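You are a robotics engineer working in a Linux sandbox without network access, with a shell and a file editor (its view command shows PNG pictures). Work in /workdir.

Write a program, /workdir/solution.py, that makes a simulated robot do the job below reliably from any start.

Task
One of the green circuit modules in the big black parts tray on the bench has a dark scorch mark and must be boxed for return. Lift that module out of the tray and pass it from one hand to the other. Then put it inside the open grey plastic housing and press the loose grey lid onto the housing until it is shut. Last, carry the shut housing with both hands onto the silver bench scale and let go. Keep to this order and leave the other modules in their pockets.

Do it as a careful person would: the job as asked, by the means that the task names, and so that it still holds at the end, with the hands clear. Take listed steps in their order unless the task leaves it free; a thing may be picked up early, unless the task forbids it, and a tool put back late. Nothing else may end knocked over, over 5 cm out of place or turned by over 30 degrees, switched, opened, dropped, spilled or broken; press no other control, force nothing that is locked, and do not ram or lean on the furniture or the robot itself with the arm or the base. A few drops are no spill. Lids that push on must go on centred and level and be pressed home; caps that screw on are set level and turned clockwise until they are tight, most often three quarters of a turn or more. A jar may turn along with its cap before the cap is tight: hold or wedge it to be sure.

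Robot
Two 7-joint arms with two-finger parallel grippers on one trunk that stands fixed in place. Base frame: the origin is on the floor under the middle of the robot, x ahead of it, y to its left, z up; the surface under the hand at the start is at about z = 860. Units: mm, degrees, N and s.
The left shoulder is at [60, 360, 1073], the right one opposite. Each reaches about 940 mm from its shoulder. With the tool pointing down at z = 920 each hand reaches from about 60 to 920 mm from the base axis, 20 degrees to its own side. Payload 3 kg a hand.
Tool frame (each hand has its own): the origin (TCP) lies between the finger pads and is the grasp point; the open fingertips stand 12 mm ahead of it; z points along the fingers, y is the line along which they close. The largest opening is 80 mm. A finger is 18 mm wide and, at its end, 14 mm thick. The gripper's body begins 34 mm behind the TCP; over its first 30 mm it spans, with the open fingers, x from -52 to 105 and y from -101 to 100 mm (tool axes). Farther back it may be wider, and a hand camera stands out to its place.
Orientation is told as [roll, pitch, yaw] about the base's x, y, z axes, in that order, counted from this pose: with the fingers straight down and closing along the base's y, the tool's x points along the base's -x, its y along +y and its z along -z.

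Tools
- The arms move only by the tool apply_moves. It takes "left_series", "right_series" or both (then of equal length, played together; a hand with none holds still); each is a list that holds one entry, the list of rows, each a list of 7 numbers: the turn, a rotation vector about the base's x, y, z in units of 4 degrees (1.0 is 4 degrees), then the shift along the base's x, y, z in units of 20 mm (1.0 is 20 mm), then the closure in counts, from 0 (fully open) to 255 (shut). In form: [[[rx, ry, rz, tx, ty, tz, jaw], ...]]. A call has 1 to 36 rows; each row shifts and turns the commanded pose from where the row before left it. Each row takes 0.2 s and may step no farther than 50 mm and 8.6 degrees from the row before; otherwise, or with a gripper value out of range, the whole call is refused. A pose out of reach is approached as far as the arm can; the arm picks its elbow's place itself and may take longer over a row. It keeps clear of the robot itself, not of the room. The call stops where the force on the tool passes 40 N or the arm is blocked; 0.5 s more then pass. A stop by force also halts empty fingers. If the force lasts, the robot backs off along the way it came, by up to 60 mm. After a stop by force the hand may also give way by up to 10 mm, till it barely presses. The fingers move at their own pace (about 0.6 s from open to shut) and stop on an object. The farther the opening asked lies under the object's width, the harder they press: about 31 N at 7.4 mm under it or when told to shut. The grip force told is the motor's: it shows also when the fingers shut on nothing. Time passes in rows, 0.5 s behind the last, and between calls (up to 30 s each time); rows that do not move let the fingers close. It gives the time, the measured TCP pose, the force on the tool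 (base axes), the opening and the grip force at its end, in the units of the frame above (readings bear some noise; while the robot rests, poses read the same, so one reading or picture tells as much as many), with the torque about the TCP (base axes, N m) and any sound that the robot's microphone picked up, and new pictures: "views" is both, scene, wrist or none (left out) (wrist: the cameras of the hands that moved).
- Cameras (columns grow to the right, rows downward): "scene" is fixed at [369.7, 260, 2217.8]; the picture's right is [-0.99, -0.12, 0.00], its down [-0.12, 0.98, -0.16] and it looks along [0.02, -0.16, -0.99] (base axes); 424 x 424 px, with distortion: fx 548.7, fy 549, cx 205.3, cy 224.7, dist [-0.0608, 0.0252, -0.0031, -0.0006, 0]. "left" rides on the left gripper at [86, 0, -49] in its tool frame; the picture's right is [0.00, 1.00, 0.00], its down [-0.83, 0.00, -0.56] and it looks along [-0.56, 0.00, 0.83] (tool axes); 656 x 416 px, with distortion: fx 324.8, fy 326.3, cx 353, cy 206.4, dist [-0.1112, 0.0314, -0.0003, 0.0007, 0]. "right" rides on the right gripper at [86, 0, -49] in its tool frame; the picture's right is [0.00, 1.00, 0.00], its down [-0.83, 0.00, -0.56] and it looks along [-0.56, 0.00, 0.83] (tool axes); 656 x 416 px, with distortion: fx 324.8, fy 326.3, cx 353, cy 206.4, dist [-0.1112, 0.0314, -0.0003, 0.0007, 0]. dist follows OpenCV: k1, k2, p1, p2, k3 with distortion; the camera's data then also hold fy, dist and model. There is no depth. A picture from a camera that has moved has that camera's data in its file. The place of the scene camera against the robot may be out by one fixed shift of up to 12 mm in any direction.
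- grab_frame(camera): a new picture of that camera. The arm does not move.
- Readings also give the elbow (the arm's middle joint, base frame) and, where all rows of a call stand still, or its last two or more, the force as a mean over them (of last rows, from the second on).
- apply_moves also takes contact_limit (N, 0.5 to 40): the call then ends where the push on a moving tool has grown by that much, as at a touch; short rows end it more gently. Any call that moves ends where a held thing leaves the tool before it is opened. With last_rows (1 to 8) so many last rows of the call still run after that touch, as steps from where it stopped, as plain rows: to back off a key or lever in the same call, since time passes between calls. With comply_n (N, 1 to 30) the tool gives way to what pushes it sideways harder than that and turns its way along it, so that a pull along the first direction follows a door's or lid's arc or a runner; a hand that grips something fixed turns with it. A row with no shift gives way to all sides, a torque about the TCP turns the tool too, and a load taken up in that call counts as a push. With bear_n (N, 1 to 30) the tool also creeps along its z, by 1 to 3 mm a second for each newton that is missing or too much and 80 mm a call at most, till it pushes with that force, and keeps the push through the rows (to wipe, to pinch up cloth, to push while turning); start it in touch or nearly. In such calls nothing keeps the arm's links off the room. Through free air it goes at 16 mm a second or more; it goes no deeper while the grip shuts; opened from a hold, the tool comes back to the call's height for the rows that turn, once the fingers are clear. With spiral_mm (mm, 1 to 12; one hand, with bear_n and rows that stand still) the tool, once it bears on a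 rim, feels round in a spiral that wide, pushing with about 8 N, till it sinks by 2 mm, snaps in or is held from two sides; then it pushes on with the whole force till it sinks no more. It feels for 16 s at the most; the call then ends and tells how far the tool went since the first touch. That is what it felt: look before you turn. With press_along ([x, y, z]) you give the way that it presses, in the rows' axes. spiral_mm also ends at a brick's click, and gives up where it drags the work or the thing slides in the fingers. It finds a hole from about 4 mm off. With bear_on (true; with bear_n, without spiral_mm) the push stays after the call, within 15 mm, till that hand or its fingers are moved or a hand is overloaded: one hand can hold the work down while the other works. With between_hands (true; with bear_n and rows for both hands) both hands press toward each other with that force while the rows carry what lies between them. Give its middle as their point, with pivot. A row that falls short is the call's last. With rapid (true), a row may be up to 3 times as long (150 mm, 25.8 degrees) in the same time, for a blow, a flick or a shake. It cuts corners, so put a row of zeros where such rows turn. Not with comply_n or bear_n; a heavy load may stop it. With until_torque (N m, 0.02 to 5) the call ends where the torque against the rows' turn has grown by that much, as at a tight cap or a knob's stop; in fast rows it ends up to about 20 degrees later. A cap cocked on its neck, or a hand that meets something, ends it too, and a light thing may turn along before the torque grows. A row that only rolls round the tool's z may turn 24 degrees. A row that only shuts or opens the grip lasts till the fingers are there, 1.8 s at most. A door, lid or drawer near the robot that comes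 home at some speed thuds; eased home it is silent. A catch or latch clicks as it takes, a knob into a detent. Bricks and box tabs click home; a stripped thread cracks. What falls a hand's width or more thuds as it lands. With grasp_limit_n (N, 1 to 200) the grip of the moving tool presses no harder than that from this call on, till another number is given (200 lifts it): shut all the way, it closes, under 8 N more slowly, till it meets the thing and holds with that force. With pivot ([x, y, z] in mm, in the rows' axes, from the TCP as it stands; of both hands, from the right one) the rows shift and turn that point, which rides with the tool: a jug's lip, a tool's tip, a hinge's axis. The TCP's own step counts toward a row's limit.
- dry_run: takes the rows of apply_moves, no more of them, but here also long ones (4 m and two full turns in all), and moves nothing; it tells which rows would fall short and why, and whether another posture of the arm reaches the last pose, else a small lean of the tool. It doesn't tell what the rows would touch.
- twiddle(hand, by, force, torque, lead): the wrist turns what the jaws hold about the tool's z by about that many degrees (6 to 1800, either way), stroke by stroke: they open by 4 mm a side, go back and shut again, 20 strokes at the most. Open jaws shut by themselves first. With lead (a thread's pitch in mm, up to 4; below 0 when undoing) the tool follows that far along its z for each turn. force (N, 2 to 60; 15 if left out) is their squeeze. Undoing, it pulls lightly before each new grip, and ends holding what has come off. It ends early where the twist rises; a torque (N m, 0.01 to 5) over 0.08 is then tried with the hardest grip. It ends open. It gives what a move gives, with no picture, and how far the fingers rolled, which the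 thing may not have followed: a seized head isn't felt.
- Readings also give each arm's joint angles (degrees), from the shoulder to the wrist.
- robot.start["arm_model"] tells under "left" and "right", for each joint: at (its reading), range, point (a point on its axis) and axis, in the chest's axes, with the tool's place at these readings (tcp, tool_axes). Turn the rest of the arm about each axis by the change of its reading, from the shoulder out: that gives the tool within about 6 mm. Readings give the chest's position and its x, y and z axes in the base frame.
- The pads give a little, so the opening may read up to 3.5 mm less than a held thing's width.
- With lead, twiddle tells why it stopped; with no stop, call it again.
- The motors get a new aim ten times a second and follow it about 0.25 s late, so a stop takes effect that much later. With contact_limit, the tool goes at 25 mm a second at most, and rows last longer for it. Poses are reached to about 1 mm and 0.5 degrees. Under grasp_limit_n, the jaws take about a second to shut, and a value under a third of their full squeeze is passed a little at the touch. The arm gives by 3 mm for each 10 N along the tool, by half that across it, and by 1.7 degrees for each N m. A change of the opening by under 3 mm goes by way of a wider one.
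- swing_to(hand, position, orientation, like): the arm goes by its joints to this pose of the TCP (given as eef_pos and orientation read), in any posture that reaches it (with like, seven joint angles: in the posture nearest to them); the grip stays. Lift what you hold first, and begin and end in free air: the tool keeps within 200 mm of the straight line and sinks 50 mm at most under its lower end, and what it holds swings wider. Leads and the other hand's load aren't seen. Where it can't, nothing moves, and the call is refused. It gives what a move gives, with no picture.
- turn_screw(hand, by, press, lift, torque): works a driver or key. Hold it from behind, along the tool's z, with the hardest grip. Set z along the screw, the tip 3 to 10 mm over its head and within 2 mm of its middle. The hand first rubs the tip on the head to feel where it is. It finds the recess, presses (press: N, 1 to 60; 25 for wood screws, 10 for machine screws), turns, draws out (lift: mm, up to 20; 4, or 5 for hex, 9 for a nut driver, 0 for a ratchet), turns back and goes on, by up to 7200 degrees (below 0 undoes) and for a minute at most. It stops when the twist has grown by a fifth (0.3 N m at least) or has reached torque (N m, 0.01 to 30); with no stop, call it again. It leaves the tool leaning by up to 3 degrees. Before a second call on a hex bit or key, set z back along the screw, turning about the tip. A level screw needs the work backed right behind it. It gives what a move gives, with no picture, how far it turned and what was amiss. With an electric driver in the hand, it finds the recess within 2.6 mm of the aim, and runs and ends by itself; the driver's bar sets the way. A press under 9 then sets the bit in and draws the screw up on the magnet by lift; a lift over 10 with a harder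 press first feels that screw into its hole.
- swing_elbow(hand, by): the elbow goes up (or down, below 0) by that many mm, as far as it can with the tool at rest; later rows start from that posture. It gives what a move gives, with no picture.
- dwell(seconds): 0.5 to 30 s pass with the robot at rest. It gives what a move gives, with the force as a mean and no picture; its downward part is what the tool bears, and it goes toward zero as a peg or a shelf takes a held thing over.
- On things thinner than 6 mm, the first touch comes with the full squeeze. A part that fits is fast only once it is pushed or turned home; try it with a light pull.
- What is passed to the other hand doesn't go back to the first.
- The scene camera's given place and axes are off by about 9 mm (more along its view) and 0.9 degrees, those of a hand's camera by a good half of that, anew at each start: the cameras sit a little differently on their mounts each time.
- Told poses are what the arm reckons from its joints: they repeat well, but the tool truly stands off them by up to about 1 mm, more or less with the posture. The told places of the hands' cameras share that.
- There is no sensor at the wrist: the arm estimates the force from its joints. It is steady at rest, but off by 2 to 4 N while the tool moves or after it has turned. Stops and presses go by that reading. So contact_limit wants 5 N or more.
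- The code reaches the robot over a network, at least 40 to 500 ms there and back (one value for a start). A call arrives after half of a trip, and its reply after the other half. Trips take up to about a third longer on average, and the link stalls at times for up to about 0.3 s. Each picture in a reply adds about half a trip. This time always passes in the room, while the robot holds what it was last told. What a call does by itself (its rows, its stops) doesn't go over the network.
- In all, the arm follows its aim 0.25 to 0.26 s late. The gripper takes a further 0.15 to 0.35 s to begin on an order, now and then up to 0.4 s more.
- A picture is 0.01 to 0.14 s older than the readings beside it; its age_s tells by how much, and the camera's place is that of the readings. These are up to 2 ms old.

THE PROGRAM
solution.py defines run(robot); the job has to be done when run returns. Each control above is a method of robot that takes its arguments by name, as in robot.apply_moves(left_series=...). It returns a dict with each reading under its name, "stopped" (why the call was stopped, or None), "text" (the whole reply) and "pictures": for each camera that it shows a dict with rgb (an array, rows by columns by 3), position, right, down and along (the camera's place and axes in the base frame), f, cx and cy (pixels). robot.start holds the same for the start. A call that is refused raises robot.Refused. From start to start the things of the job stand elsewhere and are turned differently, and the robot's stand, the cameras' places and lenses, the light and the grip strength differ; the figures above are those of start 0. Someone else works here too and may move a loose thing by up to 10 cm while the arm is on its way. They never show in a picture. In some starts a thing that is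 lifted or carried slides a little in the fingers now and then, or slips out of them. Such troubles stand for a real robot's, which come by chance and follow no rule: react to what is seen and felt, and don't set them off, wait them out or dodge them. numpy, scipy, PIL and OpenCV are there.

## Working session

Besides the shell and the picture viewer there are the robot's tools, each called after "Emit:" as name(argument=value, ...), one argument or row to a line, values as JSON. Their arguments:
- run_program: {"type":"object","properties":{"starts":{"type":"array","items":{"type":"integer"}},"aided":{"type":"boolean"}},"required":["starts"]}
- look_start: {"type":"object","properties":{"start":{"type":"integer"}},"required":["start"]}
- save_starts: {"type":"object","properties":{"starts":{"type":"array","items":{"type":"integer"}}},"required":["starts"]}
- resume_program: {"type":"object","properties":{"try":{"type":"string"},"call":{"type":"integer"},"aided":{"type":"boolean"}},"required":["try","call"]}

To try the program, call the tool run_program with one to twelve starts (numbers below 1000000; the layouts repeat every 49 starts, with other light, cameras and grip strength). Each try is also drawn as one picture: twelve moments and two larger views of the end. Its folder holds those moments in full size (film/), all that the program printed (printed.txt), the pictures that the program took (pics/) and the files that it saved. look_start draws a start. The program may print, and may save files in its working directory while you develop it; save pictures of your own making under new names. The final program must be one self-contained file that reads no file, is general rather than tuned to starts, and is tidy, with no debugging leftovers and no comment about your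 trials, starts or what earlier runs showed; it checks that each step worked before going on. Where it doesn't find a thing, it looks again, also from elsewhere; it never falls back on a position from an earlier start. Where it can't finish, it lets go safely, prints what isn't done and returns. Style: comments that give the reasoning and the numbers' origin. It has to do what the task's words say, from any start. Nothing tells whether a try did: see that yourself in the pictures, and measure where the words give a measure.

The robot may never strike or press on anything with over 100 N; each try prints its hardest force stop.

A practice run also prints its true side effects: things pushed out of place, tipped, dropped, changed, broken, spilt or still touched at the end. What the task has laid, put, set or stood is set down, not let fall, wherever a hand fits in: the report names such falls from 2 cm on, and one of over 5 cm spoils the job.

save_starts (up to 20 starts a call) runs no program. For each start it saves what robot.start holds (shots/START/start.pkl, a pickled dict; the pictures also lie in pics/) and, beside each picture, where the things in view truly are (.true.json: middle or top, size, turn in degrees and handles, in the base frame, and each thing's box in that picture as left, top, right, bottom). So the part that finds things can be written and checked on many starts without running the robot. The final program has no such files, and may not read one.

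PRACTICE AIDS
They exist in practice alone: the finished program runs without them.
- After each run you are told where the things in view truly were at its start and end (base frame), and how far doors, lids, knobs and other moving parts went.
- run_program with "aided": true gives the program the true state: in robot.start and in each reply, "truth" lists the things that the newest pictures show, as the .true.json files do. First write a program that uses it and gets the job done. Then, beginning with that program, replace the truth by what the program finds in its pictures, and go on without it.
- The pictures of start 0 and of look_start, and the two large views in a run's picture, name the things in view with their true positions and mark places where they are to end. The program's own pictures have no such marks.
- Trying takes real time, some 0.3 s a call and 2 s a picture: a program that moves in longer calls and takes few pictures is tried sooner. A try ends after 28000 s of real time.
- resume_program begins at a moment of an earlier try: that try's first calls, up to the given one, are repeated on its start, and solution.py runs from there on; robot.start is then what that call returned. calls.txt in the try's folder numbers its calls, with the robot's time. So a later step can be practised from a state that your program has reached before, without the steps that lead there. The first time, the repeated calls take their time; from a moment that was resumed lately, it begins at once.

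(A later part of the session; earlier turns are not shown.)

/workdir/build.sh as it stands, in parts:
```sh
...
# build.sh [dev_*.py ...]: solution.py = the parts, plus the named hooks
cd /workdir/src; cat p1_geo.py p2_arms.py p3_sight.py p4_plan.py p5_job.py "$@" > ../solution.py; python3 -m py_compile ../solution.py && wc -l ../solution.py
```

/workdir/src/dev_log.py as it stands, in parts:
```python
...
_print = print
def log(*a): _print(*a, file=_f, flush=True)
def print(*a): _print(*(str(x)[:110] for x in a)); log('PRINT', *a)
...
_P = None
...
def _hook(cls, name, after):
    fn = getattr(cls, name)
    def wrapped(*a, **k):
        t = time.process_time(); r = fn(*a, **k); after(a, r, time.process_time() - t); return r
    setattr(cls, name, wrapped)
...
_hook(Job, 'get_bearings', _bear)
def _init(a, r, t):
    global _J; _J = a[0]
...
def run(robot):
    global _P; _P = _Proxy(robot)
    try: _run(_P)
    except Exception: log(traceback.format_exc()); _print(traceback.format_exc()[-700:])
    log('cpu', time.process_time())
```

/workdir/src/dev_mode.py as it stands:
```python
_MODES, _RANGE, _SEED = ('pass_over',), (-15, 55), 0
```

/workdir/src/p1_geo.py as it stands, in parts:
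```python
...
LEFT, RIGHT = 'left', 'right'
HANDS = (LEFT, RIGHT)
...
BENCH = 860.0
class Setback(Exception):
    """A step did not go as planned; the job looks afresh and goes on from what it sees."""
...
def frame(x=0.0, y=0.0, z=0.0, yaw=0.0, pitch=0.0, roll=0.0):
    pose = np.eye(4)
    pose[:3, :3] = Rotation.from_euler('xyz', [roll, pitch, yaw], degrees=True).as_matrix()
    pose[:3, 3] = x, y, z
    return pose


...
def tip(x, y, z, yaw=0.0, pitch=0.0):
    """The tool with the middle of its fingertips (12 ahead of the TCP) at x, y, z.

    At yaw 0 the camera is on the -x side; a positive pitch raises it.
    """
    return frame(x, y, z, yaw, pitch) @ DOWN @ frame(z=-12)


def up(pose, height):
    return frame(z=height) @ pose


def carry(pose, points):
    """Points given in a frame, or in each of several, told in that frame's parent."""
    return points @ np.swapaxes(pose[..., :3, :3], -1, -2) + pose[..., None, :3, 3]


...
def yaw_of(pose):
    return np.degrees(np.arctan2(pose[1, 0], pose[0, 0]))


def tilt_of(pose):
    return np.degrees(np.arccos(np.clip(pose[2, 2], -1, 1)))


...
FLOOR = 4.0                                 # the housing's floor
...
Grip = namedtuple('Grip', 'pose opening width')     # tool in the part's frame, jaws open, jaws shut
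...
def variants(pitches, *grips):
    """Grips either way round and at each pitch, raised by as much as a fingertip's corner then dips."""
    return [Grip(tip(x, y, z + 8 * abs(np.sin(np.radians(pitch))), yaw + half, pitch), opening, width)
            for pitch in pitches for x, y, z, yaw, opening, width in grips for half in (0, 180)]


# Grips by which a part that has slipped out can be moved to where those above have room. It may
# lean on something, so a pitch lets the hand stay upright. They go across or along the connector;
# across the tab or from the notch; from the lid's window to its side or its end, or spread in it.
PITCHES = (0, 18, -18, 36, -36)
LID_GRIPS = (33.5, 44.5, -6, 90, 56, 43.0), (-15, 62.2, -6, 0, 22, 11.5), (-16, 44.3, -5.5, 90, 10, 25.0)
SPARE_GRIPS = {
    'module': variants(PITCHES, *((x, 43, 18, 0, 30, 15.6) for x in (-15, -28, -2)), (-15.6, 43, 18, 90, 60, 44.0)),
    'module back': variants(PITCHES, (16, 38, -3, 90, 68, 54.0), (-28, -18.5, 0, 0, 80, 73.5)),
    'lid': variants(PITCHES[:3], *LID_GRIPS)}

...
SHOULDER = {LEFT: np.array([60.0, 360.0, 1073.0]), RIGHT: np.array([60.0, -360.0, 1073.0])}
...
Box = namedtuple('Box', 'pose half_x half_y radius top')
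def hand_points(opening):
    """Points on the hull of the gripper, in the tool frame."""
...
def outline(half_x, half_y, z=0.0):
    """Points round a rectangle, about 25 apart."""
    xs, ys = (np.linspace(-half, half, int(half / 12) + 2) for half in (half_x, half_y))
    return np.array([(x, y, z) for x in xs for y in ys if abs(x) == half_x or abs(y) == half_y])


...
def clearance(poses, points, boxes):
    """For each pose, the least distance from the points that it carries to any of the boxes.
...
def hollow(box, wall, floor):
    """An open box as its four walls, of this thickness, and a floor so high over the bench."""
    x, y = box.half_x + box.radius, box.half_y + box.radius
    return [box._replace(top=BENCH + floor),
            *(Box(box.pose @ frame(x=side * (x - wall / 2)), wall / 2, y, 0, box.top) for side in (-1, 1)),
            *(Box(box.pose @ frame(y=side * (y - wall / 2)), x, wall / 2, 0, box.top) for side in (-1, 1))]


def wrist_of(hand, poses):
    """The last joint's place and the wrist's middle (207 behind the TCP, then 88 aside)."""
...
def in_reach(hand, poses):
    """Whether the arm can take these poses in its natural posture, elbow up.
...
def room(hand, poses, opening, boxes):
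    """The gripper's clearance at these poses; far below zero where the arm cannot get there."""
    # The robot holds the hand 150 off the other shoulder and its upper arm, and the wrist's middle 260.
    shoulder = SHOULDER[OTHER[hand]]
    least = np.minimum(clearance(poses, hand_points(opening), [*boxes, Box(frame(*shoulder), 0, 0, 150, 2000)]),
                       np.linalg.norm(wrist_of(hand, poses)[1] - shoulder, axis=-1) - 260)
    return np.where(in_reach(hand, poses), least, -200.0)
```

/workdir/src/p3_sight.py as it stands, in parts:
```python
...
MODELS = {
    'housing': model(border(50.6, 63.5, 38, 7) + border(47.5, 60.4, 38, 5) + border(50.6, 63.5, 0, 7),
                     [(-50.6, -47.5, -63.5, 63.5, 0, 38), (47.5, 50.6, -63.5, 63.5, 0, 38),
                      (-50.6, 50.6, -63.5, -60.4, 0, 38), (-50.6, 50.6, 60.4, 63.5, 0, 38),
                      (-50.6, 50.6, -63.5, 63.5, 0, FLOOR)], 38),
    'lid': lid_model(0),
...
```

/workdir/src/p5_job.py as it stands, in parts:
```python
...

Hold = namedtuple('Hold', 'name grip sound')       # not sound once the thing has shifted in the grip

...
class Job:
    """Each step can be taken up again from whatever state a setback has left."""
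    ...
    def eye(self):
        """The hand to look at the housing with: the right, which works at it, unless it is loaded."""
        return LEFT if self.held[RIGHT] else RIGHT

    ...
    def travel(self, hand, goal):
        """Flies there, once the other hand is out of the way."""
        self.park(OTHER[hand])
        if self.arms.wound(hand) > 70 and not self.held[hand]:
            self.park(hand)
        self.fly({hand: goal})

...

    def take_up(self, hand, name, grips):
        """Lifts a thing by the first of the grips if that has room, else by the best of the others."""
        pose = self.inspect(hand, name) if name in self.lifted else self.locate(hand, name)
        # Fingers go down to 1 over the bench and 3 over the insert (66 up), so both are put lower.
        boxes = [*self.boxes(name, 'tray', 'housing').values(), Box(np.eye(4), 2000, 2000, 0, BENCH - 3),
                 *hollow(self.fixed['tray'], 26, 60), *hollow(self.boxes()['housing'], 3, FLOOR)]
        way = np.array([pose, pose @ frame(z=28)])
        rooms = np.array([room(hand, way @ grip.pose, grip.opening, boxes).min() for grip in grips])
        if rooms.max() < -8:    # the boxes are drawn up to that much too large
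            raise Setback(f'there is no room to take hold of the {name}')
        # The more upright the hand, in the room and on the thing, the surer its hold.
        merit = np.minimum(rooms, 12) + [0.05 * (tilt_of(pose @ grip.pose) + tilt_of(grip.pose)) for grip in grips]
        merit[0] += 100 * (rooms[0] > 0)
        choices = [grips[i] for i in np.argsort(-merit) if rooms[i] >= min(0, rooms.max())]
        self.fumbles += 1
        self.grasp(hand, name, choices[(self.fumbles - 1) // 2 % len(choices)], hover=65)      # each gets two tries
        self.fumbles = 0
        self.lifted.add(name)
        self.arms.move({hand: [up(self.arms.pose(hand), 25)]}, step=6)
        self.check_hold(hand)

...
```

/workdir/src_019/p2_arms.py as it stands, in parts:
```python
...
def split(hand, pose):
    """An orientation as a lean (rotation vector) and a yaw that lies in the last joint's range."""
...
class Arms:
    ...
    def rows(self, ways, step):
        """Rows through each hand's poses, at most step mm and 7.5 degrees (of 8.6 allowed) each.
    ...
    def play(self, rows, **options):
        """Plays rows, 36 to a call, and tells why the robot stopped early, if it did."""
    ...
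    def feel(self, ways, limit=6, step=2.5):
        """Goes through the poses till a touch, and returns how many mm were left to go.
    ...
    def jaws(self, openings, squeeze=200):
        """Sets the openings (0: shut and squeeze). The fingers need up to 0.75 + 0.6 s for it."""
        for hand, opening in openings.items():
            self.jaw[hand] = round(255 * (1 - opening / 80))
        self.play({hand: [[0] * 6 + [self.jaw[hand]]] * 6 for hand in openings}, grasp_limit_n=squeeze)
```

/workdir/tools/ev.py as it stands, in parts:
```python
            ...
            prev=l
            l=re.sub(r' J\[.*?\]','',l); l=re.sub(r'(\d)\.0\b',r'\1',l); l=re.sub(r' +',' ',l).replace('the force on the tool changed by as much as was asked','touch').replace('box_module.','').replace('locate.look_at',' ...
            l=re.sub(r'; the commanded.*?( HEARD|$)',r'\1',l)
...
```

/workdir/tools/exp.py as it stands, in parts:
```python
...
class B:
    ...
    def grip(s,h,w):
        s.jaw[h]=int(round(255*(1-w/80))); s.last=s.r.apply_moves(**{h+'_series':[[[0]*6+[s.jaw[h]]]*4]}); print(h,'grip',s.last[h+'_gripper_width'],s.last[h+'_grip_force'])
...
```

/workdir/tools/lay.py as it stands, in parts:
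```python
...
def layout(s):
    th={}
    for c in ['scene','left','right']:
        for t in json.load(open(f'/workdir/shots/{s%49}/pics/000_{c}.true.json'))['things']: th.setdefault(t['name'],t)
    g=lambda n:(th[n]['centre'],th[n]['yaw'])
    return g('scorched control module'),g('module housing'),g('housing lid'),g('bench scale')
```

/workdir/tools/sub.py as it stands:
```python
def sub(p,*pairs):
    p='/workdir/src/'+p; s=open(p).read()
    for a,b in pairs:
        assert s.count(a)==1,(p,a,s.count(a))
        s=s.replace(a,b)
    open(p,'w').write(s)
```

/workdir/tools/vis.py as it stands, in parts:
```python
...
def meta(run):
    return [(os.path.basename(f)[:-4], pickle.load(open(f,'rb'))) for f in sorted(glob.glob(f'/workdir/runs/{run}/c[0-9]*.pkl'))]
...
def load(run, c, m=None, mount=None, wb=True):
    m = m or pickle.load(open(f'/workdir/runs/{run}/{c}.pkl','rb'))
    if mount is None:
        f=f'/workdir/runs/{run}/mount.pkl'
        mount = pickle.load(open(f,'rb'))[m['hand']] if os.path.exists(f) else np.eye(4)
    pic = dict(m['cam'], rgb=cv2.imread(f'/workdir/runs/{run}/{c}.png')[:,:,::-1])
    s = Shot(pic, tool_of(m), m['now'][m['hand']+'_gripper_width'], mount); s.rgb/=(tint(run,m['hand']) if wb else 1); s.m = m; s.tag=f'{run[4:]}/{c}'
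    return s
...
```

```bash
cd /workdir && ps aux | grep "calib\|plansim" | head; cat /tmp/c1.txt; tail -2 /tmp/c0.txt; cat /tmp/p1.txt
```

```text
agent     8583  0.0  0.0   7696  3220 ?        S    07:00   0:00 timeout 1500 python3 tools/calib.py 0 014_* 017_* 018_*
agent     8720  0.0  0.0   4320  2664 ?        S    07:11   0:00 grep calib\|plansim
018113 r [-0.5 -1.9 12.2] vs old [-1.3 -1.5  6.9] err [0.5 0.4 0.6] q0.78 mis1.4 rival 0.65 t12
018115 l [ -0.    7.3 -14.9] vs old [ 0.3  1.9 -7.4] err [0.5 0.6 0.9] q0.81 mis1.8 rival 0.73 t12
  018117 l [-3.2  3.4  2. ] vs old [ 0.2 -0.2  0.2] err [1.4 1.4 1.5] q0.81 min0.79 mis1.8 rival 0.60 hits 7 t20
  018117 r [-1.4  5.  -0.3] vs old [0.1 0.3 0.1] err [0.9 1.1 1.3] q0.72 min0.70 mis1.5 rival 0.59 hits 6 t23
```

Emit:
run_program(
  starts=[195,191,197],
  aided=true,
)

```text
start 195: the program ran to its end; ended at 782 s after 265 calls; force stops 0; side effects: scorched control module was let fall 4 cm into its place; picture: runs/024_start195/film.png
truly, at the start (base frame, mm): scorched control module middle [582.0, 170.0, 924.0], turned 0.0 degrees; module housing middle [357.0, 76.0, 879.0], turned 36.0 degrees; bench scale middle [390.0, 441.0, 869.0], turned 92.0 degrees; control module middle [582.0, -151.0, 924.0], turned 0.0 degrees; control module middle [685.0, 10.0, 924.0], turned 0.0 degrees; yellow lot label middle [500.0, 195.0, 906.0], turned -90.0 degrees; green test button middle [595.0, 417.0, 921.0], slid to -0.0 (shut 0.0, open 4.0); bench scale tare button middle [474.0, 498.0, 879.0], slid to -0.0 (shut 0.0, open 2.0); housing lid middle [400.0, -180.0, 913.0], turned -90.0 degrees; control module middle [789.0, -151.0, 924.0], turned 0.0 degrees; bench parts tray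 middle [788.0, -70.0, 912.0], turned 0.0 degrees; tester power switch middle [595.0, 575.0, 927.0], turned to 0.0 degrees (shut 0.0, open 90.0); control module middle [582.0, -310.0, 924.0], turned 0.0 degrees; duct tape middle [380.0, -180.0, 884.0], turned -90.0 degrees; control module middle [684.0, -310.0, 924.0], turned 0.0 degrees; tester lid middle [746.0, 495.0, 963.0], turned to 0.0 degrees (shut 0.0, open 100.0)
truly, at the end (base frame, mm): scorched control module middle [439.0, 264.0, 875.0], turned -76.0 degrees; module housing middle [357.0, 74.0, 879.0], turned 36.0 degrees; bench scale middle [390.0, 441.0, 869.0], turned 92.0 degrees; tester power switch middle [595.0, 575.0, 927.0], turned to 0.0 degrees (shut 0.0, open 90.0); green test button middle [595.0, 417.0, 921.0], slid to -0.0 (shut 0.0, open 4.0); control module middle [582.0, -310.0, 924.0], turned 0.0 degrees; tester lid middle [746.0, 495.0, 963.0], turned to 0.0 degrees (shut 0.0, open 100.0); sprung test probes middle [734.0, 495.0, 935.0], slid to -0.0 (shut 0.0, open 5.0); housing lid middle [400.0, -180.0, 913.0], turned -90.0 degrees; control module middle [684.0, -310.0, 924.0], turned 0.0 degrees; duct tape middle [380.0, -180.0, 884.0], turned -90.0 degrees; control module middle [582.0, -151.0, 924.0], turned 0.0 degrees
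truly, parts that move: green test button slides from 0 (shut) to 4 (open) mm: -0 at the start, -0 to -0 on the way, -0 at the end; bench scale tare button slides from 0 (shut) to 2 (open) mm: -0 at the start, -0 to -0 on the way, -0 at the end; tester power switch turns from 0 (shut) to 90 (open) degrees: 0 at the start, 0 to 0 on the way, 0 at the end; tester lid turns from 0 (shut) to 100 (open) degrees: 0 at the start, 0 to 0 on the way, 0 at the end; sprung test probes slides from 0 (shut) to 5 (open) mm: -0 at the start, -0 to -0 on the way, -0 at the end; right bench drawer slides from 0 (shut) to 220 (open) mm: 0 at the start, 0 to 0 on the way, 0 at the end
Setback: injected drop
Setback: the module lies the other way up
Setback: the fingers met something on their way to the module back
Setback: the fingers met something on their way to the module back
Setback: the left hand has missed the module
Setback: a move was stopped (stopped in row 8 (left hand): the held thing left the tool; the commanded pose is now the 
Setback: there is no room to take hold of the module
Setback: there is no room to take hold of the module
Setback: there is no room to take hold of the module
Setback: there is no room to take hold of the module
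Setback: there is no room to take hold of the module
Setback: there is no room to take hold of the module
Setback: there is no room to take hold of the module
Setback: there is no room to take hold of the module
Setback: there is no room to take hold of the module
Setback: there is no room to take hold of the module
Not done: passing the module and putting it in the housing; shutting the lid; carrying the housing onto the scale

start 191: the program ran to its end; ended at 532 s after 177 calls; force stops 0; side effects: none; picture: runs/024_start191/film.png
truly, at the start (base frame, mm): scorched control module middle [734.0, 194.0, 924.0], turned 0.0 degrees; module housing middle [531.0, 119.0, 879.0], turned 31.0 degrees; bench scale middle [482.0, 397.0, 869.0], turned 83.0 degrees; green test button middle [695.0, 417.0, 921.0], slid to -0.0 (shut 0.0, open 4.0); bench scale tare button middle [574.0, 441.0, 879.0], slid to -0.0 (shut 0.0, open 2.0); yellow lot label middle [652.0, 219.0, 906.0], turned -90.0 degrees; housing lid middle [500.0, -180.0, 913.0], turned -90.0 degrees; control module middle [734.0, -127.0, 924.0], turned 0.0 degrees; tester power switch middle [695.0, 575.0, 927.0], turned to 0.0 degrees (shut 0.0, open 90.0); duct tape middle [480.0, -180.0, 884.0], turned -90.0 degrees; tester lid middle [846.0, 495.0, 963.0], turned to 0.0 degrees (shut 0.0, open 100.0); sprung test probes middle [834.0, 495.0, 935.0], slid to -0.0 (shut 0.0, open 5.0); control module middle [734.0, -286.0, 924.0], turned 0.0 degrees; control module middle [837.0, 34.0, 924.0], turned 0.0 degrees; control module middle [836.0, -286.0, 924.0], turned 0.0 degrees
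truly, at the end (base frame, mm): scorched control module middle [483.0, 402.0, 897.0], turned -137.0 degrees; module housing middle [483.0, 401.0, 897.0], turned 43.0 degrees; bench scale middle [482.0, 397.0, 869.0], turned 83.0 degrees; housing lid middle [483.0, 401.0, 914.0], turned -137.0 degrees; bench scale tare button middle [574.0, 441.0, 879.0], slid to -0.0 (shut 0.0, open 2.0); tester power switch middle [695.0, 575.0, 927.0], turned to 0.0 degrees (shut 0.0, open 90.0); green test button middle [695.0, 417.0, 921.0], slid to -0.0 (shut 0.0, open 4.0); duct tape middle [480.0, -180.0, 884.0], turned -90.0 degrees; control module middle [734.0, -286.0, 924.0], turned 0.0 degrees; yellow lot label middle [652.0, 219.0, 906.0], turned -90.0 degrees
truly, parts that move: green test button slides from 0 (shut) to 4 (open) mm: -0 at the start, -0 to -0 on the way, -0 at the end; bench scale tare button slides from 0 (shut) to 2 (open) mm: -0 at the start, -0 to -0 on the way, -0 at the end; tester power switch turns from 0 (shut) to 90 (open) degrees: 0 at the start, 0 to 0 on the way, 0 at the end; tester lid turns from 0 (shut) to 100 (open) degrees: 0 at the start, 0 to 0 on the way, 0 at the end; sprung test probes slides from 0 (shut) to 5 (open) mm: -0 at the start, -0 to -0 on the way, -0 at the end; right bench drawer slides from 0 (shut) to 220 (open) mm: 0 at the start, 0 to 0 on the way, 0 at the end; middle bench drawer slides from 0 (shut) to 220 (open) mm: 0 at the start, 0 to 0 on the way, 0 at the end
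Setback: injected drop

start 197: the program ran to its end; ended at 561 s after 187 calls; force stops 0; side effects: scorched control module was let fall 4 cm into its place; picture: runs/024_start197/film.png
truly, at the start (base frame, mm): scorched control module middle [834.0, 37.0, 924.0], turned 0.0 degrees; module housing middle [518.0, -77.0, 879.0], turned 164.0 degrees; bench scale middle [594.0, 249.0, 869.0], turned 33.0 degrees; housing lid middle [600.0, -230.0, 913.0], turned -90.0 degrees; duct tape middle [580.0, -230.0, 884.0], turned -90.0 degrees; bench scale tare button middle [687.0, 207.0, 879.0], slid to -0.0 (shut 0.0, open 2.0); control module middle [834.0, -284.0, 924.0], turned 0.0 degrees; yellow lot label middle [752.0, 62.0, 906.0], turned -90.0 degrees; green test button middle [795.0, 367.0, 921.0], slid to -0.0 (shut 0.0, open 4.0); control module middle [834.0, -443.0, 924.0], turned 0.0 degrees
truly, at the end (base frame, mm): scorched control module middle [803.0, 37.0, 948.0], turned -43.0 degrees; module housing middle [518.0, -77.0, 879.0], turned 164.0 degrees; bench scale middle [594.0, 249.0, 869.0], turned 33.0 degrees; housing lid middle [600.0, -230.0, 913.0], turned -90.0 degrees; duct tape middle [580.0, -230.0, 884.0], turned -90.0 degrees
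truly, parts that move: bench scale tare button slides from 0 (shut) to 2 (open) mm: -0 at the start, -0 to -0 on the way, -0 at the end; green test button slides from 0 (shut) to 4 (open) mm: -0 at the start, -0 to -0 on the way, -0 at the end; right bench drawer slides from 0 (shut) to 220 (open) mm: 0 at the start, 0 to 0 on the way, 0 at the end; tester lid turns from 0 (shut) to 100 (open) degrees: 0 at the start, 0 to 0 on the way, 0 at the end; sprung test probes slides from 0 (shut) to 5 (open) mm: -0 at the start, -0 to -0 on the way, -0 at the end; tester power switch turns from 0 (shut) to 90 (open) degrees: 0 at the start, 0 to 0 on the way, 0 at the end
Setback: injected drop
Setback: there is no room to take hold of the module
Setback: there is no room to take hold of the module
Setback: there is no room to take hold of the module
Setback: there is no room to take hold of the module
Setback: there is no room to take hold of the module
Setback: there is no room to take hold of the module
Setback: there is no room to take hold of the module
Setback: there is no room to take hold of the module
Setback: there is no room to take hold of the module
Setback: there is no room to take hold of the module
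Setback: there is no room to take hold of the module
Setback: there is no room to take hold of the module
Setback: there is no room to take hold of the module
Setback: there is no room to take hold of the module
Setback: there is no room to take hold of the module
Not done: passing the module and putting it in the housing; shutting the lid; carrying the housing onto the scale
```

```bash
cd /workdir && python3 tools/ev.py '024_*' | uniq | cut -c1-190 | grep -v "no room" | head -90; cat /tmp/p1.txt; grep -c . /tmp/c0.txt /tmp/c1.txt; grep '!\|FAIL' /tmp/c0.txt /tmp/c1.txt
```

```text
== 024_start191
37 spot scale 1 q0.75 err [-1.1 2.9 1.6] yaw 0.5 tilt 0.3/0 cpu 1
39 furniture err: edge -2 front -3 left 15 tester -21 -3
42 slide (array([10.3, -6.2, 0. , 0. , 0. , 10. ]), 3.5) cpu 1
59 spot module 1 q0.64 err [-3.9 0.3 2.2] yaw 0.2 tilt 0.6/0 cpu 1
PRINT Setback: injected drop
79 confirm module q0.00 err [ -30.2 -108.9 -14.2] yaw 4.9 tilt 2.2/39
89 SEARCH module 8 Q0.53 e [-1.1 -0.1 0.3] yaw -0.3 tilt 38.9/39 cpu 99
89 GRIP module [-28. 43. 20.] w 15.6 pitch 14 lean 29
109 in_hand module side q0.28 err [1.4 0.6 0.6] yaw 0 tilt 15.4/15 vs nominal [ 2. -0. -0.5 -0.2 0.5 0.1]
140 t429 shut_lid.put_lid_on.feel 12 r [521, 58, 909] F[-1, 0, 3] w42.9 STOP row 6 (right hand): touch
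145 t442 shut_lid.press_lid.feel 13 r [516, 116, 916] F[2, 0, 2] w0 STOP row 12 (right hand): touch HEARD snap
146 proud 0.3
cpu 157.557964078
== 024_start195
39 furniture err: edge 0 front -2 left 0 tester -17 -4
PRINT Setback: injected drop
65 confirm module q0.00 err [ 92.6 -50.1 59.2] yaw 123.9 tilt 1.1/170
73 SEARCH module 7 Q0.00 e [ 25.1 -101.8 61. ] yaw 173 tilt 0/170 cpu 104
73 SEARCH module back 7 Q0.63 e [ 1.1 2.2 -0.8] yaw 179.8 tilt 10.6/170 cpu 76
PRINT Setback: the module lies the other way up
80 confirm module back q0.66 err [ 0.5 1.9 -0.3] yaw 179.8 tilt 9.4/170
80 GRIP module back [-28. -18.5 0. ] w 73.5 pitch 0 lean 9
83 track module back q0.71 err [0.2 1.2 0.4] yaw 179.7 tilt 9.8/170 moved [-0.4 -0.6 0.7 0.5 -0.4 -0. ]
85 t267 pick_module.pick.take_up.grasp.feel 15 l [400, 160, 916] F[1, 0, 1] w80 STOP row 2 (left hand): touch
PRINT Setback: the fingers met something on their way to the module back
93 confirm module back q0.70 err [0.6 1.8 0.1] yaw 179.7 tilt 9.7/170
93 GRIP module back [-28. -18.5 0. ] w 73.5 pitch 0 lean 10
96 track module back q0.72 err [-0. 1.1 0.4] yaw 179.7 tilt 9.9/170 moved [-0.7 -0.7 0.4 0.2 -0.2 0. ]
98 t297 pick_module.pick.take_up.grasp.feel 13 l [400, 162, 901] F[0, 0, 2] w80 STOP row 7 (left hand): touch
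PRINT Setback: the fingers met something on their way to the module back
106 confirm module back q0.69 err [0.8 1.8 0.4] yaw 179.7 tilt 9.7/170
106 GRIP module back [-28. -18.5 2.5] w 73.5 pitch 18 lean 21
109 track module back q0.79 err [0.4 0.9 0.5] yaw 179.7 tilt 9.6/170 moved [-0.4 -0.9 0.3 -0.1 -0.1 -0.1]
115 t342 pick_module.pick.set_down.feel 17 l [295, 221, 900] F[0, 1, 1] w73.2 STOP row 16 (left hand): touch
123 confirm module back q0.62 err [-0.4 1. -0.8] yaw 179.5 tilt 9.1/170
123 GRIP module back [16. 30.1 -1.7] w 54 pitch 56 lean 47
127 track module back q0.68 err [-0.1 1.5 0.4] yaw 179.5 tilt 9.5/170 moved [ 0.3 0.7 1.1 0.3 -0.2 0. ]
147 GRIP module [-28. 43. 20.] w 15.6 pitch 14 lean 15
PRINT Setback: the left hand has missed the module
163 confirm module q0.00 err [ 8.8 -100.1 8.8] yaw -2.2 tilt 7/0
171 SEARCH module 7 Q0.58 e [-0.3 0.8 -1.8] yaw -0.3 tilt 0.4/0 cpu 113
171 GRIP module [-15.6 43. 22.7] w 44 pitch 36 lean 36
180 t550 pick_module.pick.set_down.travel.move 36 l [449, 279, 1022] F[0, -1, 1] w0 STOP row 8 (left hand): the held thing left the tool
PRINT Setback: a move was stopped (row 8 (left hand): the held thing left the tool
188 confirm module q0.00 err [ -0.8 -26.7 58.7] yaw -17.4 tilt 2.6/0
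198 SEARCH module 8 Q0.56 e [-1. 0.8 -2.2] yaw -0.6 tilt 1.2/0 cpu 111
PRINT Not done: passing the module and putting it in the housing; shutting the lid; carrying the housing onto the scale
cpu 469.210079317
== 024_start197
39 furniture err: edge 2 front 1 left 17 tester -19 37
45 spot module 1 q0.47 err [1.9 0.6 0.2] yaw 1.1 tilt 0.7/0 cpu 2
PRINT Setback: injected drop
65 confirm module q0.00 err [-80.6 -70.8 -18.2] yaw 1.3 tilt 2.2/38
73 SEARCH module 7 Q0.19 e [-11.8 -10.5 -27.4] yaw 2 tilt 37.5/38 cpu 101
73 SEARCH module back 7 Q0.00 e [-108.5 -0.8 -38. ] yaw 43 tilt 0/38 cpu 77
79 confirm module q0.00 err [-83.8 -72.2 -17.9] yaw 2.1 tilt 3.7/38
85 SEARCH module 6 Q0.56 e [-1.2 0.8 0.8] yaw 0.7 tilt 37.2/38 cpu 95
PRINT Not done: passing the module and putting it in the housing; shutting the lid; carrying the housing onto the scale
cpu 337.745581317
20: [module slide 12/10] [carry slide 48/-20] leans [0, 2] off [ 0. -0.] room 12 t15
/tmp/c0.txt:36
/tmp/c1.txt:36
/tmp/c1.txt:! 018113 l [ 2.2  7.6 -9.7] vs old [ 0.4 -1.5  0.2] err [0.9 1.4 0.7] q0.79 min0.78 mis1.9 rival 0.65 hits 6 t20
/tmp/c1.txt:! 018113 r [-0.6 -1.6 12.3] vs old [-1.5 -1.1  6.9] err [0.9 0.5 0.6] q0.78 min0.77 mis1.4 rival 0.54 hits 5 t21
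/tmp/c1.txt:! 018115 l [ -0.    6.9 -14.7] vs old [ 0.4  1.5 -7.2] err [0.6 0.5 1.2] q0.81 min0.80 mis1.7 rival 0.39 hits 6 t22
```

```bash
cd /workdir && sed -n '/^80 /,/^199 /p' runs/024_start195/log.txt | grep -v "inspect.look_at\|inspect.*look_at.travel" | sed 's/ J\[[^]]*\]//g; s/box_module.//; s/pick_module.//' | cut -c1-200; grep -n "PIC" runs/024_start195/log.txt | grep "|" | cut -c1-200
```

```text
    confirm module back q0.66 err [ 0.5  1.9 -0.3] yaw 179.8 tilt 9.4/170
    GRIP module back [-28.  -18.5   0. ] w 73.5 pitch 0 lean 9
81 t256 pick.take_up.grasp.jaws 6 l [417, 184, 1037] F[1, 1, -5] w80.0  
82 t263 pick.take_up.grasp.travel.move 30 l [400, 162, 947] F[-3, -1, 1] w80.0  
83 PIC left pick.take_up.grasp  
    track module back q0.71 err [0.2 1.2 0.4] yaw 179.7 tilt 9.8/170 moved [-0.4 -0.6  0.7  0.5 -0.4 -0. ]
84 t265 pick.take_up.grasp.move 5 l [400, 161, 917] F[-6, 2, 16] w79.2  
85 t267 pick.take_up.grasp.feel 15 l [400, 160, 916] F[1, 0, 1] w80.0 STOP stopped in row 2 (left hand): the force on the tool changed by as much as was asked; the commanded pose now li 
PRINT Setback: the fingers met something on their way to the module back
86 t269 start_over.back_off 8 l [400, 161, 1011] F[1, 1, 2] w80.0 r [420, -499, 1208] F[0, 0, 1] w80.0  
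    confirm module back q0.70 err [0.6 1.8 0.1] yaw 179.7 tilt 9.7/170
    GRIP module back [-28.  -18.5   0. ] w 73.5 pitch 0 lean 10
94 t285 pick.take_up.grasp.jaws 6 l [417, 184, 1038] F[4, -1, -4] w80.0  
95 t292 pick.take_up.grasp.travel.move 30 l [399, 161, 948] F[1, 1, 1] w80.0  
96 PIC left pick.take_up.grasp  
    track module back q0.72 err [-0.   1.1  0.4] yaw 179.7 tilt 9.9/170 moved [-0.7 -0.7  0.4  0.2 -0.2  0. ]
97 t294 pick.take_up.grasp.move 5 l [399, 161, 911] F[2, 1, 2] w80.0  
98 t297 pick.take_up.grasp.feel 13 l [400, 162, 901] F[0, 0, 2] w80.0 STOP stopped in row 7 (left hand): the force on the tool changed by as much as was asked; the commanded pose now li 
PRINT Setback: the fingers met something on their way to the module back
99 t300 start_over.back_off 10 l [398, 163, 1012] F[-1, 0, -1] w80.0 r [420, -500, 1223] F[-1, -1, 1] w80.0  
    confirm module back q0.69 err [0.8 1.8 0.4] yaw 179.7 tilt 9.7/170
    GRIP module back [-28.  -18.5   2.5] w 73.5 pitch 18 lean 21
107 t315 pick.take_up.grasp.jaws 6 l [417, 183, 1038] F[1, -1, -7] w80.0  
108 t322 pick.take_up.grasp.travel.move 32 l [405, 161, 950] F[-1, 0, 2] w80.0  
109 PIC left pick.take_up.grasp  
    track module back q0.79 err [0.4 0.9 0.5] yaw 179.7 tilt 9.6/170 moved [-0.4 -0.9  0.3 -0.1 -0.1 -0.1]
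110 t325 pick.take_up.grasp.move 5 l [403, 161, 913] F[-1, 1, 2] w80.0  
111 t328 pick.take_up.grasp.feel 12 l [403, 166, 885] F[1, 0, -2] w80.0  
112 t330 pick.take_up.grasp.shut_on.jaws 6 l [403, 166, 885] F[1, -1, -1] w73.2  
113 t332 pick.take_up.move 5 l [403, 166, 910] F[1, 0, -3] w73.2  
114 t338 pick.set_down.travel.move 21 l [294, 221, 934] F[2, -1, -5] w73.2  
115 t342 pick.set_down.feel 17 l [295, 221, 900] F[0, 1, 1] w73.2 STOP stopped in row 16 (left hand): the force on the tool changed by as much as was asked; the commanded pose now l 
116 t345 pick.set_down.let_go.jaws 6 l [295, 221, 900] F[0, 0, 1] w80.0  
117 t347 pick.set_down.let_go.move 6 l [295, 221, 945] F[0, -1, 0] w80.0  
    confirm module back q0.62 err [-0.4  1.  -0.8] yaw 179.5 tilt 9.1/170
    GRIP module back [16.  30.1 -1.7] w 54.0 pitch 56 lean 47
124 t361 pick.take_up.grasp.jaws 6 l [318, 220, 1050] F[0, 0, -3] w68.0  
125 t369 pick.take_up.grasp.travel.move 36 l [355, 248, 1006] F[-2, 1, 6] w68.0  
126 t372 pick.take_up.grasp.travel.move 7 l [354, 248, 950] F[-3, 1, 5] w68.0  
127 PIC left pick.take_up.grasp  
    track module back q0.68 err [-0.1  1.5  0.4] yaw 179.5 tilt 9.5/170 moved [ 0.3  0.7  1.1  0.3 -0.2  0. ]
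128 t374 pick.take_up.grasp.move 5 l [354, 248, 914] F[-1, 0, 6] w68.0  
129 t377 pick.take_up.grasp.feel 12 l [355, 254, 886] F[-2, 1, 2] w68.0  
130 t380 pick.take_up.grasp.shut_on.jaws 6 l [356, 254, 886] F[-3, 1, 0] w53.8  
131 t382 pick.take_up.move 5 l [355, 254, 910] F[-1, 0, -3] w53.8  
132 t386 turn_over.move 12 l [355, 254, 1090] F[-2, 1, -2] w53.8  
133 t394 turn_over.travel.move 36 l [313, 265, 1090] F[2, -3, -9] w53.8  
134 t396 turn_over.travel.move 5 l [306, 267, 1090] F[2, -3, -10] w53.8  
135 t400 turn_over.move 15 l [308, 267, 975] F[3, -3, -8] w53.8  
136 t403 turn_over.feel 10 l [307, 265, 950] F[0, 0, 1] w53.8  
137 t405 turn_over.jaws 6 l [307, 265, 950] F[-1, 0, -1] w54.0  
138 t411 turn_over 28 l [365, 266, 879] F[-1, 1, -3] w54.0  
139 t414 turn_over.jaws 6 l [364, 266, 878] F[-2, 2, -2] w68.0  
140 t416 turn_over.move 6 l [365, 266, 923] F[0, 2, -3] w68.0  
    confirm module q0.62 err [-1.7  0.4 -1.6] yaw -0.7 tilt 0.7/0
    GRIP module [-28.  43.  20.] w 15.6 pitch 14 lean 15
148 t438 pick.take_up.grasp.jaws 6 l [319, 244, 1024] F[0, 3, -3] w30.0  
149 t442 pick.take_up.grasp.travel.move 18 l [364, 284, 955] F[0, 1, -1] w30.0  
150 PIC left pick.take_up.grasp  
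    track module q0.54 err [-0.1 -0.4 -1.3] yaw -0.8 tilt 0.4/0 moved [ 1.6 -0.8  0.2  0.   0.3 -0.1]
151 t445 pick.take_up.grasp.move 5 l [364, 281, 918] F[0, 2, 0] w30.0  
152 t448 pick.take_up.grasp.feel 12 l [364, 281, 890] F[0, -1, 0] w30.0  
153 t451 pick.take_up.grasp.shut_on.jaws 6 l [364, 281, 890] F[0, -2, -1] w0.0  
154 t453 pick.take_up.grasp.shut_on.jaws 6 l [364, 281, 890] F[0, -2, -1] w30.0  
PRINT Setback: the left hand has missed the module
155 t456 start_over.back_off 10 l [363, 281, 1005] F[0, -1, -1] w30.0 r [420, -500, 1227] F[-1, 0, 1] w80.0  
    confirm module q0.00 err [   8.8 -100.1    8.8] yaw -2.2 tilt 7.0/0
    SEARCH module 7 Q0.58 e [-0.3  0.8 -1.8] yaw -0.3 tilt 0.4/0 cpu 113
    GRIP module [-15.6  43.   22.7] w 44.0 pitch 36 lean 36
172 t527 pick.take_up.grasp.jaws 6 l [354, 250, 1019] F[0, 1, -2] w60.0  
173 t535 pick.take_up.grasp.travel.move 36 l [456, 281, 962] F[-3, 0, 1] w60.0  
174 t536 pick.take_up.grasp.travel.move 1 l [456, 280, 955] F[-4, 0, 1] w60.0  
175 PIC left pick.take_up.grasp  
    track module q0.54 err [-1.   0.  -1.1] yaw -0.1 tilt 0.4/0 moved [-0.8 -0.7  0.7  0.2  0.3  0.2]
176 t539 pick.take_up.grasp.move 5 l [454, 280, 921] F[-2, 1, 1] w60.0  
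177 t542 pick.take_up.grasp.feel 12 l [456, 282, 891] F[0, -1, 1] w60.0  
178 t545 pick.take_up.grasp.shut_on.jaws 6 l [456, 281, 891] F[0, 0, 0] w45.5  
179 t547 pick.take_up.move 5 l [456, 281, 917] F[-1, 0, 0] w45.5  
180 t550 pick.set_down.travel.move 36 l [449, 279, 1022] F[0, -1, 1] w0.0 STOP stopped in row 8 (left hand): the held thing left the tool; the commanded pose is now the measured one 
PRINT Setback: a move was stopped (stopped in row 8 (left hand): the held thing left the tool; the commanded pose is now the measured one)
181 t551 start_over.back_off 1 l [448, 278, 1023] F[0, 0, 0] w0.0 r [420, -500, 1113] F[-1, -1, 3] w80.0  
    confirm module q0.00 err [ -0.8 -26.7  58.7] yaw -17.4 tilt 2.6/0
    SEARCH module 8 Q0.56 e [-1.   0.8 -2.2] yaw -0.6 tilt 1.2/0 cpu 111
PRINT Setback: there is no room to take hold of the module
199 t619 start_over.back_off 1 l [443, 267, 1075] F[2, -1, -4] w79.5 r [420, -500, 1114] F[-1, -1, 2] w80.0  
3:3 PIC left get_bearings.look_at  | module ([582.0, 170.0, 924.0], 0.0, 0) | housing ([357.0, 76.0, 879.0], 36.0, 0) | scale ([390.0, 441.0, 869.0], 92.0, 0) | lid ([400.0, -180.0, 913.0], -90.0, 0) 
77:61 PIC left box_module.pick_module.pick.take_up.inspect.look_at  | module ([424.0, 189.0, 869.0], -173.0, 170) 
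113:89 PIC left box_module.pick_module.pick.take_up.inspect.look_at  | housing ([358.0, 75.0, 879.0], 36.0, 0) 
130:102 PIC left box_module.pick_module.pick.take_up.inspect.look_at  | housing ([357.0, 74.0, 879.0], 36.0, 0) 
150:119 PIC left box_module.pick_module.pick.take_up.inspect.look_at  | module ([324.0, 225.0, 869.0], 154.0, 170) 
177:143 PIC left box_module.pick_module.pick.take_up.inspect.look_at  | module ([321.0, 250.0, 875.0], -89.0, 0) 
197:159 PIC left box_module.pick_module.pick.take_up.inspect.look_at  | module ([420.0, 263.0, 875.0], -88.0, 0) 
227:184 PIC left box_module.pick_module.pick.take_up.inspect.look_at  | module ([439.0, 264.0, 875.0], -76.0, 0) 
```

```bash
cd /workdir && cat > /tmp/t10.py <<'E'
import sys; sys.path.insert(0,'/workdir/tools')
from vis import *
run='024_start197'; c,m=meta(run)[-1]; P=m['at']['module']; print(P, tilt_of(P))
front=834-94; tray=Box(frame(front+300,37+160-400,860),285,385,15,965)
boxes=hollow(tray,26,60)
G=variants((0,18,-18,36,-36,54,-54),*((x, 43, 18, 0, 30, 15.6) for x in (-15,)), (-15.6, 43, 18, 90, 60, 44.0),(-16,28,2,90,68,54),(28,-18.5,2,0,80,73.5))
for g in G:
  T=P@g.pose; way=np.array([T,P@frame(z=28)@g.pose])
  j,w=wrist_of(LEFT,way); st=np.linalg.norm(w-SHOULDER[LEFT],axis=1)
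  if st.max()<770: print(g.width,'pitch %.0f'%(180-tilt_of(g.pose)),'lean %.0f'%(180-tilt_of(T)),st,in_reach(LEFT,way),clearance(way,hand_points(g.opening),boxes))
E
python3 /tmp/t10.py; cat /tmp/p1.txt
```

```text
[[  0.7   0.5   0.6 793.6]
 [ -0.6   0.8   0.   37.2]
 [ -0.5  -0.4   0.8 936.6]
 [  0.    0.    0.    1. ]] 37.079299460680275
15.6 pitch 36 lean 24 [717.3 735.8] [False False] [-8.5  6.8]
73.5 pitch 36 lean 24 [729.4 746.9] [False False] [-11.2  33.4]
15.6 pitch 36 lean 24 [717.3 735.8] [False False] [-8.5  6.8]
73.5 pitch 36 lean 24 [729.4 746.9] [False False] [-11.2  33.4]
15.6 pitch 54 lean 33 [654.  671.5] [False False] [-10.2  -3.9]
73.5 pitch 54 lean 33 [667.  683.5] [ True  True] [-13.4  31.3]
15.6 pitch 54 lean 33 [654.  671.5] [ True  True] [-10.2  -3.9]
73.5 pitch 54 lean 33 [667.  683.5] [ True  True] [-13.4   2.4]
20: [module slide 12/10] [carry slide 48/-20] leans [0, 2] off [ 0. -0.] room 12 t15
```

```bash
cd /workdir; ls -la --time-style=full-iso runs/024_start*/log.txt runs/024_start*/c003.png; cat /tmp/p1.txt; ps aux | grep plansim | head -2
```

```text
-rw-r--r-- 1 agent agent 393355 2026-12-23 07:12:50.293043118 +0000 runs/024_start191/c003.png
-rw-r--r-- 1 agent agent  22766 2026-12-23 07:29:00.620999542 +0000 runs/024_start191/log.txt
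-rw-r--r-- 1 agent agent 364570 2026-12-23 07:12:52.485043020 +0000 runs/024_start195/c003.png
-rw-r--r-- 1 agent agent  35422 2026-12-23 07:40:21.001965343 +0000 runs/024_start195/log.txt
-rw-r--r-- 1 agent agent 327280 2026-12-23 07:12:49.201043168 +0000 runs/024_start197/c003.png
-rw-r--r-- 1 agent agent  23953 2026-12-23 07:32:48.368989314 +0000 runs/024_start197/log.txt
20: [module slide 12/10] [carry slide 48/-20] leans [0, 2] off [ 0. -0.] room 12 t15
agent     8982  0.0  0.0   4320  2652 ?        S    07:43   0:00 grep plansim
```

```bash
cd /workdir && python3 - <<'E'
import sys; sys.path.insert(0,'tools')
from sub import sub
sub('p1_geo.py',
('''# lean on something, so a pitch lets the hand stay upright. They go across or along the connector;
# across the tab or from the notch; from the lid's window to its side or its end, or spread in it.
PITCHES = (0, 18, -18, 36, -36)
''','''# lean on something, so a pitch lets the hand stay upright. They go across or along the connector,
# across the tab or from the notch; from the lid's window to its side or its end, or spread in it.
PITCHES = (0, 18, -18, 36, -36)
'''),
('''    'module': variants(PITCHES, *((x, 43, 18, 0, 30, 15.6) for x in (-15, -28, -2)), (-15.6, 43, 18, 90, 60, 44.0)),
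''','''    'module': variants(PITCHES, *((x, 43, 18, 0, 30, 15.6) for x in (-15, -28, -2)),
                       (-15.6, 43, 16, 90, 60, 45.5), (-16, 38, 2, 90, 68, 54.0), (28, -18.5, 2, 0, 80, 73.5)),
'''))
sub('p5_job.py',
('''        # Fingers go down to 1 over the bench and 3 over the insert (66 up), so both are put lower.
        boxes = [*self.boxes(name, 'tray', 'housing').values(), Box(np.eye(4), 2000, 2000, 0, BENCH - 3),
                 *hollow(self.fixed['tray'], 26, 60), *hollow(self.boxes()['housing'], 3, FLOOR)]
        way = np.array([pose, pose @ frame(z=28)])
        rooms = np.array([room(hand, way @ grip.pose, grip.opening, boxes).min() for grip in grips])
        if rooms.max() < -8:    # the boxes are drawn up to that much too large
            raise Setback(f'there is no room to take hold of the {name}')
''','''        way = np.array([pose, pose @ frame(z=28)])
        rooms = np.array([room(hand, way @ grip.pose, grip.opening, self.around(name)).min() for grip in grips])
        if name in self.lifted and (rooms.max() < 0 or self.fumbles % 5 == 4):
            self.fumbles += 1
            self.shove(hand, name)
            raise Setback(f'there was no room to take hold of the {name}')
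'''),
('''    def take_up(self, hand, name, grips):''','''    def around(self, name):
        """The boxes round a loose part. The tray or the housing is hollow if the part lies in it."""
        boxes = [Box(np.eye(4), 2000, 2000, 0, BENCH - 3)]      # fingers go down to 1 over the bench
        for other, box in self.boxes(name).items():
            inside = clearance(frame(*self.at[name][:2, 3], BENCH), np.zeros((1, 3)), [box]) < 0
            boxes += hollow(box, *HOLLOW[other]) if inside and other in HOLLOW else [box]
        return boxes

    def shove(self, hand, name):
        """Draws a part off what it leans on or lies against, with the fingertips on its middle."""
        pose, boxes = self.at[name], self.around(name)
        shifts = np.array([frame(55 * np.cos(a), 55 * np.sin(a)) for a in np.arange(16) * np.pi / 8])
        ends = shifts @ frame(*pose[:2, 3], BENCH, yaw_of(pose))
        walls = [box for box in boxes if box.top > carry(pose, MODELS[name].points)[:, 2].min() + 5]
        # Of the ways that leave it in the open and over the bench, the one downhill.
        merit = np.minimum(clearance(ends, outline(43, 56), walls), 40) + shifts[:, :2, 3] @ pose[:2, 2]
        shift = shifts[np.argmax(np.where(ends[:, 0, 3] > self.edge + 60, merit, -np.inf))]
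        middle = (pose @ frame(z=MODELS[name].face))[:3, 3]
        touch = max((tip(*middle, yaw, pitch) for pitch in (0, 20, 40) for yaw in range(0, 360, 30)),
                    key=lambda tool: min(room(hand, np.array([up(tool, 10), shift @ tool]), 0, boxes).min(), 12))
        self.arms.jaws({hand: 0})
        self.travel(hand, up(touch, 35))
        if self.arms.feel({hand: [up(touch, -8)]}) > 1:
            here = self.arms.pose(hand)
            self.arms.play(self.arms.rows({hand: [here, shift @ here]}, 2), bear_n=8, contact_limit=18)

    def take_up(self, hand, name, grips):'''),
('''Hold = namedtuple(''','''# Walls and floors. The tray's insert is 66 up; it is put lower, as fingers go down to 3 over it.
HOLLOW = {'tray': (26, 60), 'housing': (3, FLOOR)}

Hold = namedtuple('''))
sub('dev_log.py',
("def _init(a, r, t):","""def _state(a, r, t):
    j = a[0]; names = {id(g): k for k, g in globals().items() if isinstance(g, Grip)}
    st = {k: v for k, v in j.__dict__.items() if k not in ('arms', 'cameras', 'fixed', 'held')}
    pickle.dump({'st': st, 'fixed': {k: tuple(b) for k, b in j.fixed.items()}, 'jaw': j.arms.jaw, 'sound': j.arms.sound,
                 'held': {h: x and (x.name, names.get(id(x.grip), tuple(x.grip)), x.sound) for h, x in j.held.items()},
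                 'cams': {h: (c.mount, c.cast) for h, c in j.cameras.items()}}, open(f'state{_P.n:03d}.pkl', 'wb')); log('STATE', _P.n)
_hook(Job, 'start_over', _state); _hook(Job, 'get_bearings', _state)
def _init(a, r, t):"""))
E
cat > tools/mkresume.py <<'E'
"""mkresume.py RUN CALL [key=value...]: src/dev_resume.py restores the Job as it was at that call"""
import sys,os,base64; sys.path.insert(0,'/workdir/tools')
from vis import *
run,n=sys.argv[1],int(sys.argv[2]); f=f'/workdir/runs/{run}/state{n:03d}.pkl'
if os.path.exists(f): S=pickle.load(open(f,'rb'))
else:
    from lay import layout
    A=[(c,m) for c,m in meta(run) if int(c[1:])<=n]; m=A[-1][1]; (mo,_),(h,hy),(l,ly),(sc,sy)=layout(int(run.split('start')[1])%49)
    S={'st':{'at':m['at'],'edge':l[0]-150,'steps':['module','lid','carry'],'lifted':{'module'}},'jaw':{h:round(255*(1-m['now'][h+'_gripper_width']/80)) for h in HANDS},'sound':None,'held':{h:None for h in HANDS},
       'fixed':{'tray':(frame(mo[0]-94+300,mo[1]+165-400,860),285,385,15,965),'tester':(frame(l[0]+157-18+150,l[1]+560-7+130,860),150,130,0,933),'stand':(frame(l[0],l[1],860,ly),0,20,58,908)},
       'cams':{h:[(x['mount'],x['cast']) for c,x in A if x['hand']==h][-1] for h in HANDS}}
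if S['st']['steps'][0]=='bearings': S['st']['steps']=S['st']['steps'][1:]
for a in sys.argv[3:]: k,v=a.split('='); S['st'][k]=eval(v)
open('/workdir/src/dev_resume.py','w').write(f'''
def _restore(a, r, t):
    import base64; S = pickle.loads(base64.b64decode({base64.b64encode(pickle.dumps(S))!r})); j = a[0]
    j.__dict__.update(S['st']); j.fixed = {{k: Box(*b) for k, b in S['fixed'].items()}}; j.arms.jaw = S['jaw']; j.arms.sound = S['sound']; _P.n = {n}
    j.held = {{h: x and Hold(x[0], globals()[x[1]] if isinstance(x[1], str) else Grip(*x[1]), x[2]) for h, x in S['held'].items()}}
    for h, c in j.cameras.items(): c.mount, c.cast = S['cams'][h]
_hook(Job, '__init__', _restore)
''')
E
cat > src/dev_stop.py <<'E'

def _stop(job): log('REACHED pass_over'); _print('reached pass_over'); job.steps.clear(); job.steps.append('module'); raise SystemExit_
class SystemExit_(Exception): pass
_po = Job.pass_over
def _po2(job):
    if 'pass_over' in globals().get('_MODES', ()) and 'pass_over' not in _DONE: return _po(job)
    _stop(job)
Job.pass_over = _po2
E
sed -i "s/    except Exception: log(traceback.format_exc()); _print/    except Exception as e:\n        if type(e).__name__ != 'SystemExit_': log(traceback.format_exc()); _print/" src/dev_log.py; tail -8 src/dev_log.py; grep -n "^8[4-9] \|^9[0-5] " runs/024_start197/log.txt | cut -c1-140;  head -100 runs/024_start197/calls.txt | tail -18 | cut -c1-100
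```

```text
_hook(Job, '__init__', _init)
_run = run
def run(robot):
    global _P; _P = _Proxy(robot)
    try: _run(_P)
    except Exception as e:
        if type(e).__name__ != 'SystemExit_': log(traceback.format_exc()); _print(traceback.format_exc()[-700:])
    log('cpu', time.process_time())
104:84 t268 box_module.pick_module.pick.take_up.inspect.look_at.travel.move 16 l [761, 77, 1066] F[-3, 1, 1] w80.1 J[-12, 54, 62, 62, -42, 8
105:85 PIC left box_module.pick_module.pick.take_up.inspect.look_at  
108:86 t300 start_over.back_off 1 l [761, 78, 1067] F[-4, 0, 1] w80.1 J[-12, 53, 62, 62, -42, 81, -31] r [420, -501, 1114] F[-1, -2, 2] w80.
109:87 t303 box_module.pick_module.pick.take_up.inspect.look_at.travel.move 11 l [734, 38, 1090] F[-3, 0, 0] w80.1 J[-8, 42, 53, 73, -41, 72
110:88 PIC left box_module.pick_module.pick.take_up.inspect.look_at  
111:89 t307 box_module.pick_module.pick.take_up.inspect.look_at.travel.move 10 l [757, 102, 1083] F[-4, 0, 2] w80.1 J[-26, 49, 68, 78, -39, 
112:90 PIC left box_module.pick_module.pick.take_up.inspect.look_at  
113:91 t313 box_module.pick_module.pick.take_up.inspect.look_at.travel.move 17 l [784, 35, 1100] F[-4, -1, 1] w80.1 J[-2, 58, 66, 50, -61, 8
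114:92 PIC left box_module.pick_module.pick.take_up.inspect.look_at  
117:93 t315 start_over.back_off 1 l [784, 35, 1101] F[-4, -1, 0] w80.1 J[-2, 58, 66, 50, -61, 85, -127] r [420, -500, 1115] F[-2, -2, 0] w80
118:94 t321 box_module.pick_module.pick.take_up.inspect.look_at.travel.move 24 l [734, 37, 1089] F[-1, 0, 0] w80.1 J[-10, 44, 56, 72, -43, 7
119:95 PIC left box_module.pick_module.pick.take_up.inspect.look_at  
83 263.9 s grab_frame
84 268.3 s apply_moves
85 268.8 s grab_frame
86 300.2 s apply_moves
87 303.4 s apply_moves
88 303.9 s grab_frame
89 307.3 s apply_moves
90 307.8 s grab_frame
91 312.6 s apply_moves
92 313.1 s grab_frame
93 315.3 s apply_moves
94 321.1 s apply_moves
95 321.6 s grab_frame
96 324.8 s apply_moves
97 325.3 s grab_frame
98 329.1 s apply_moves
99 335.1 s swing_to
100 341.2 s apply_moves
```

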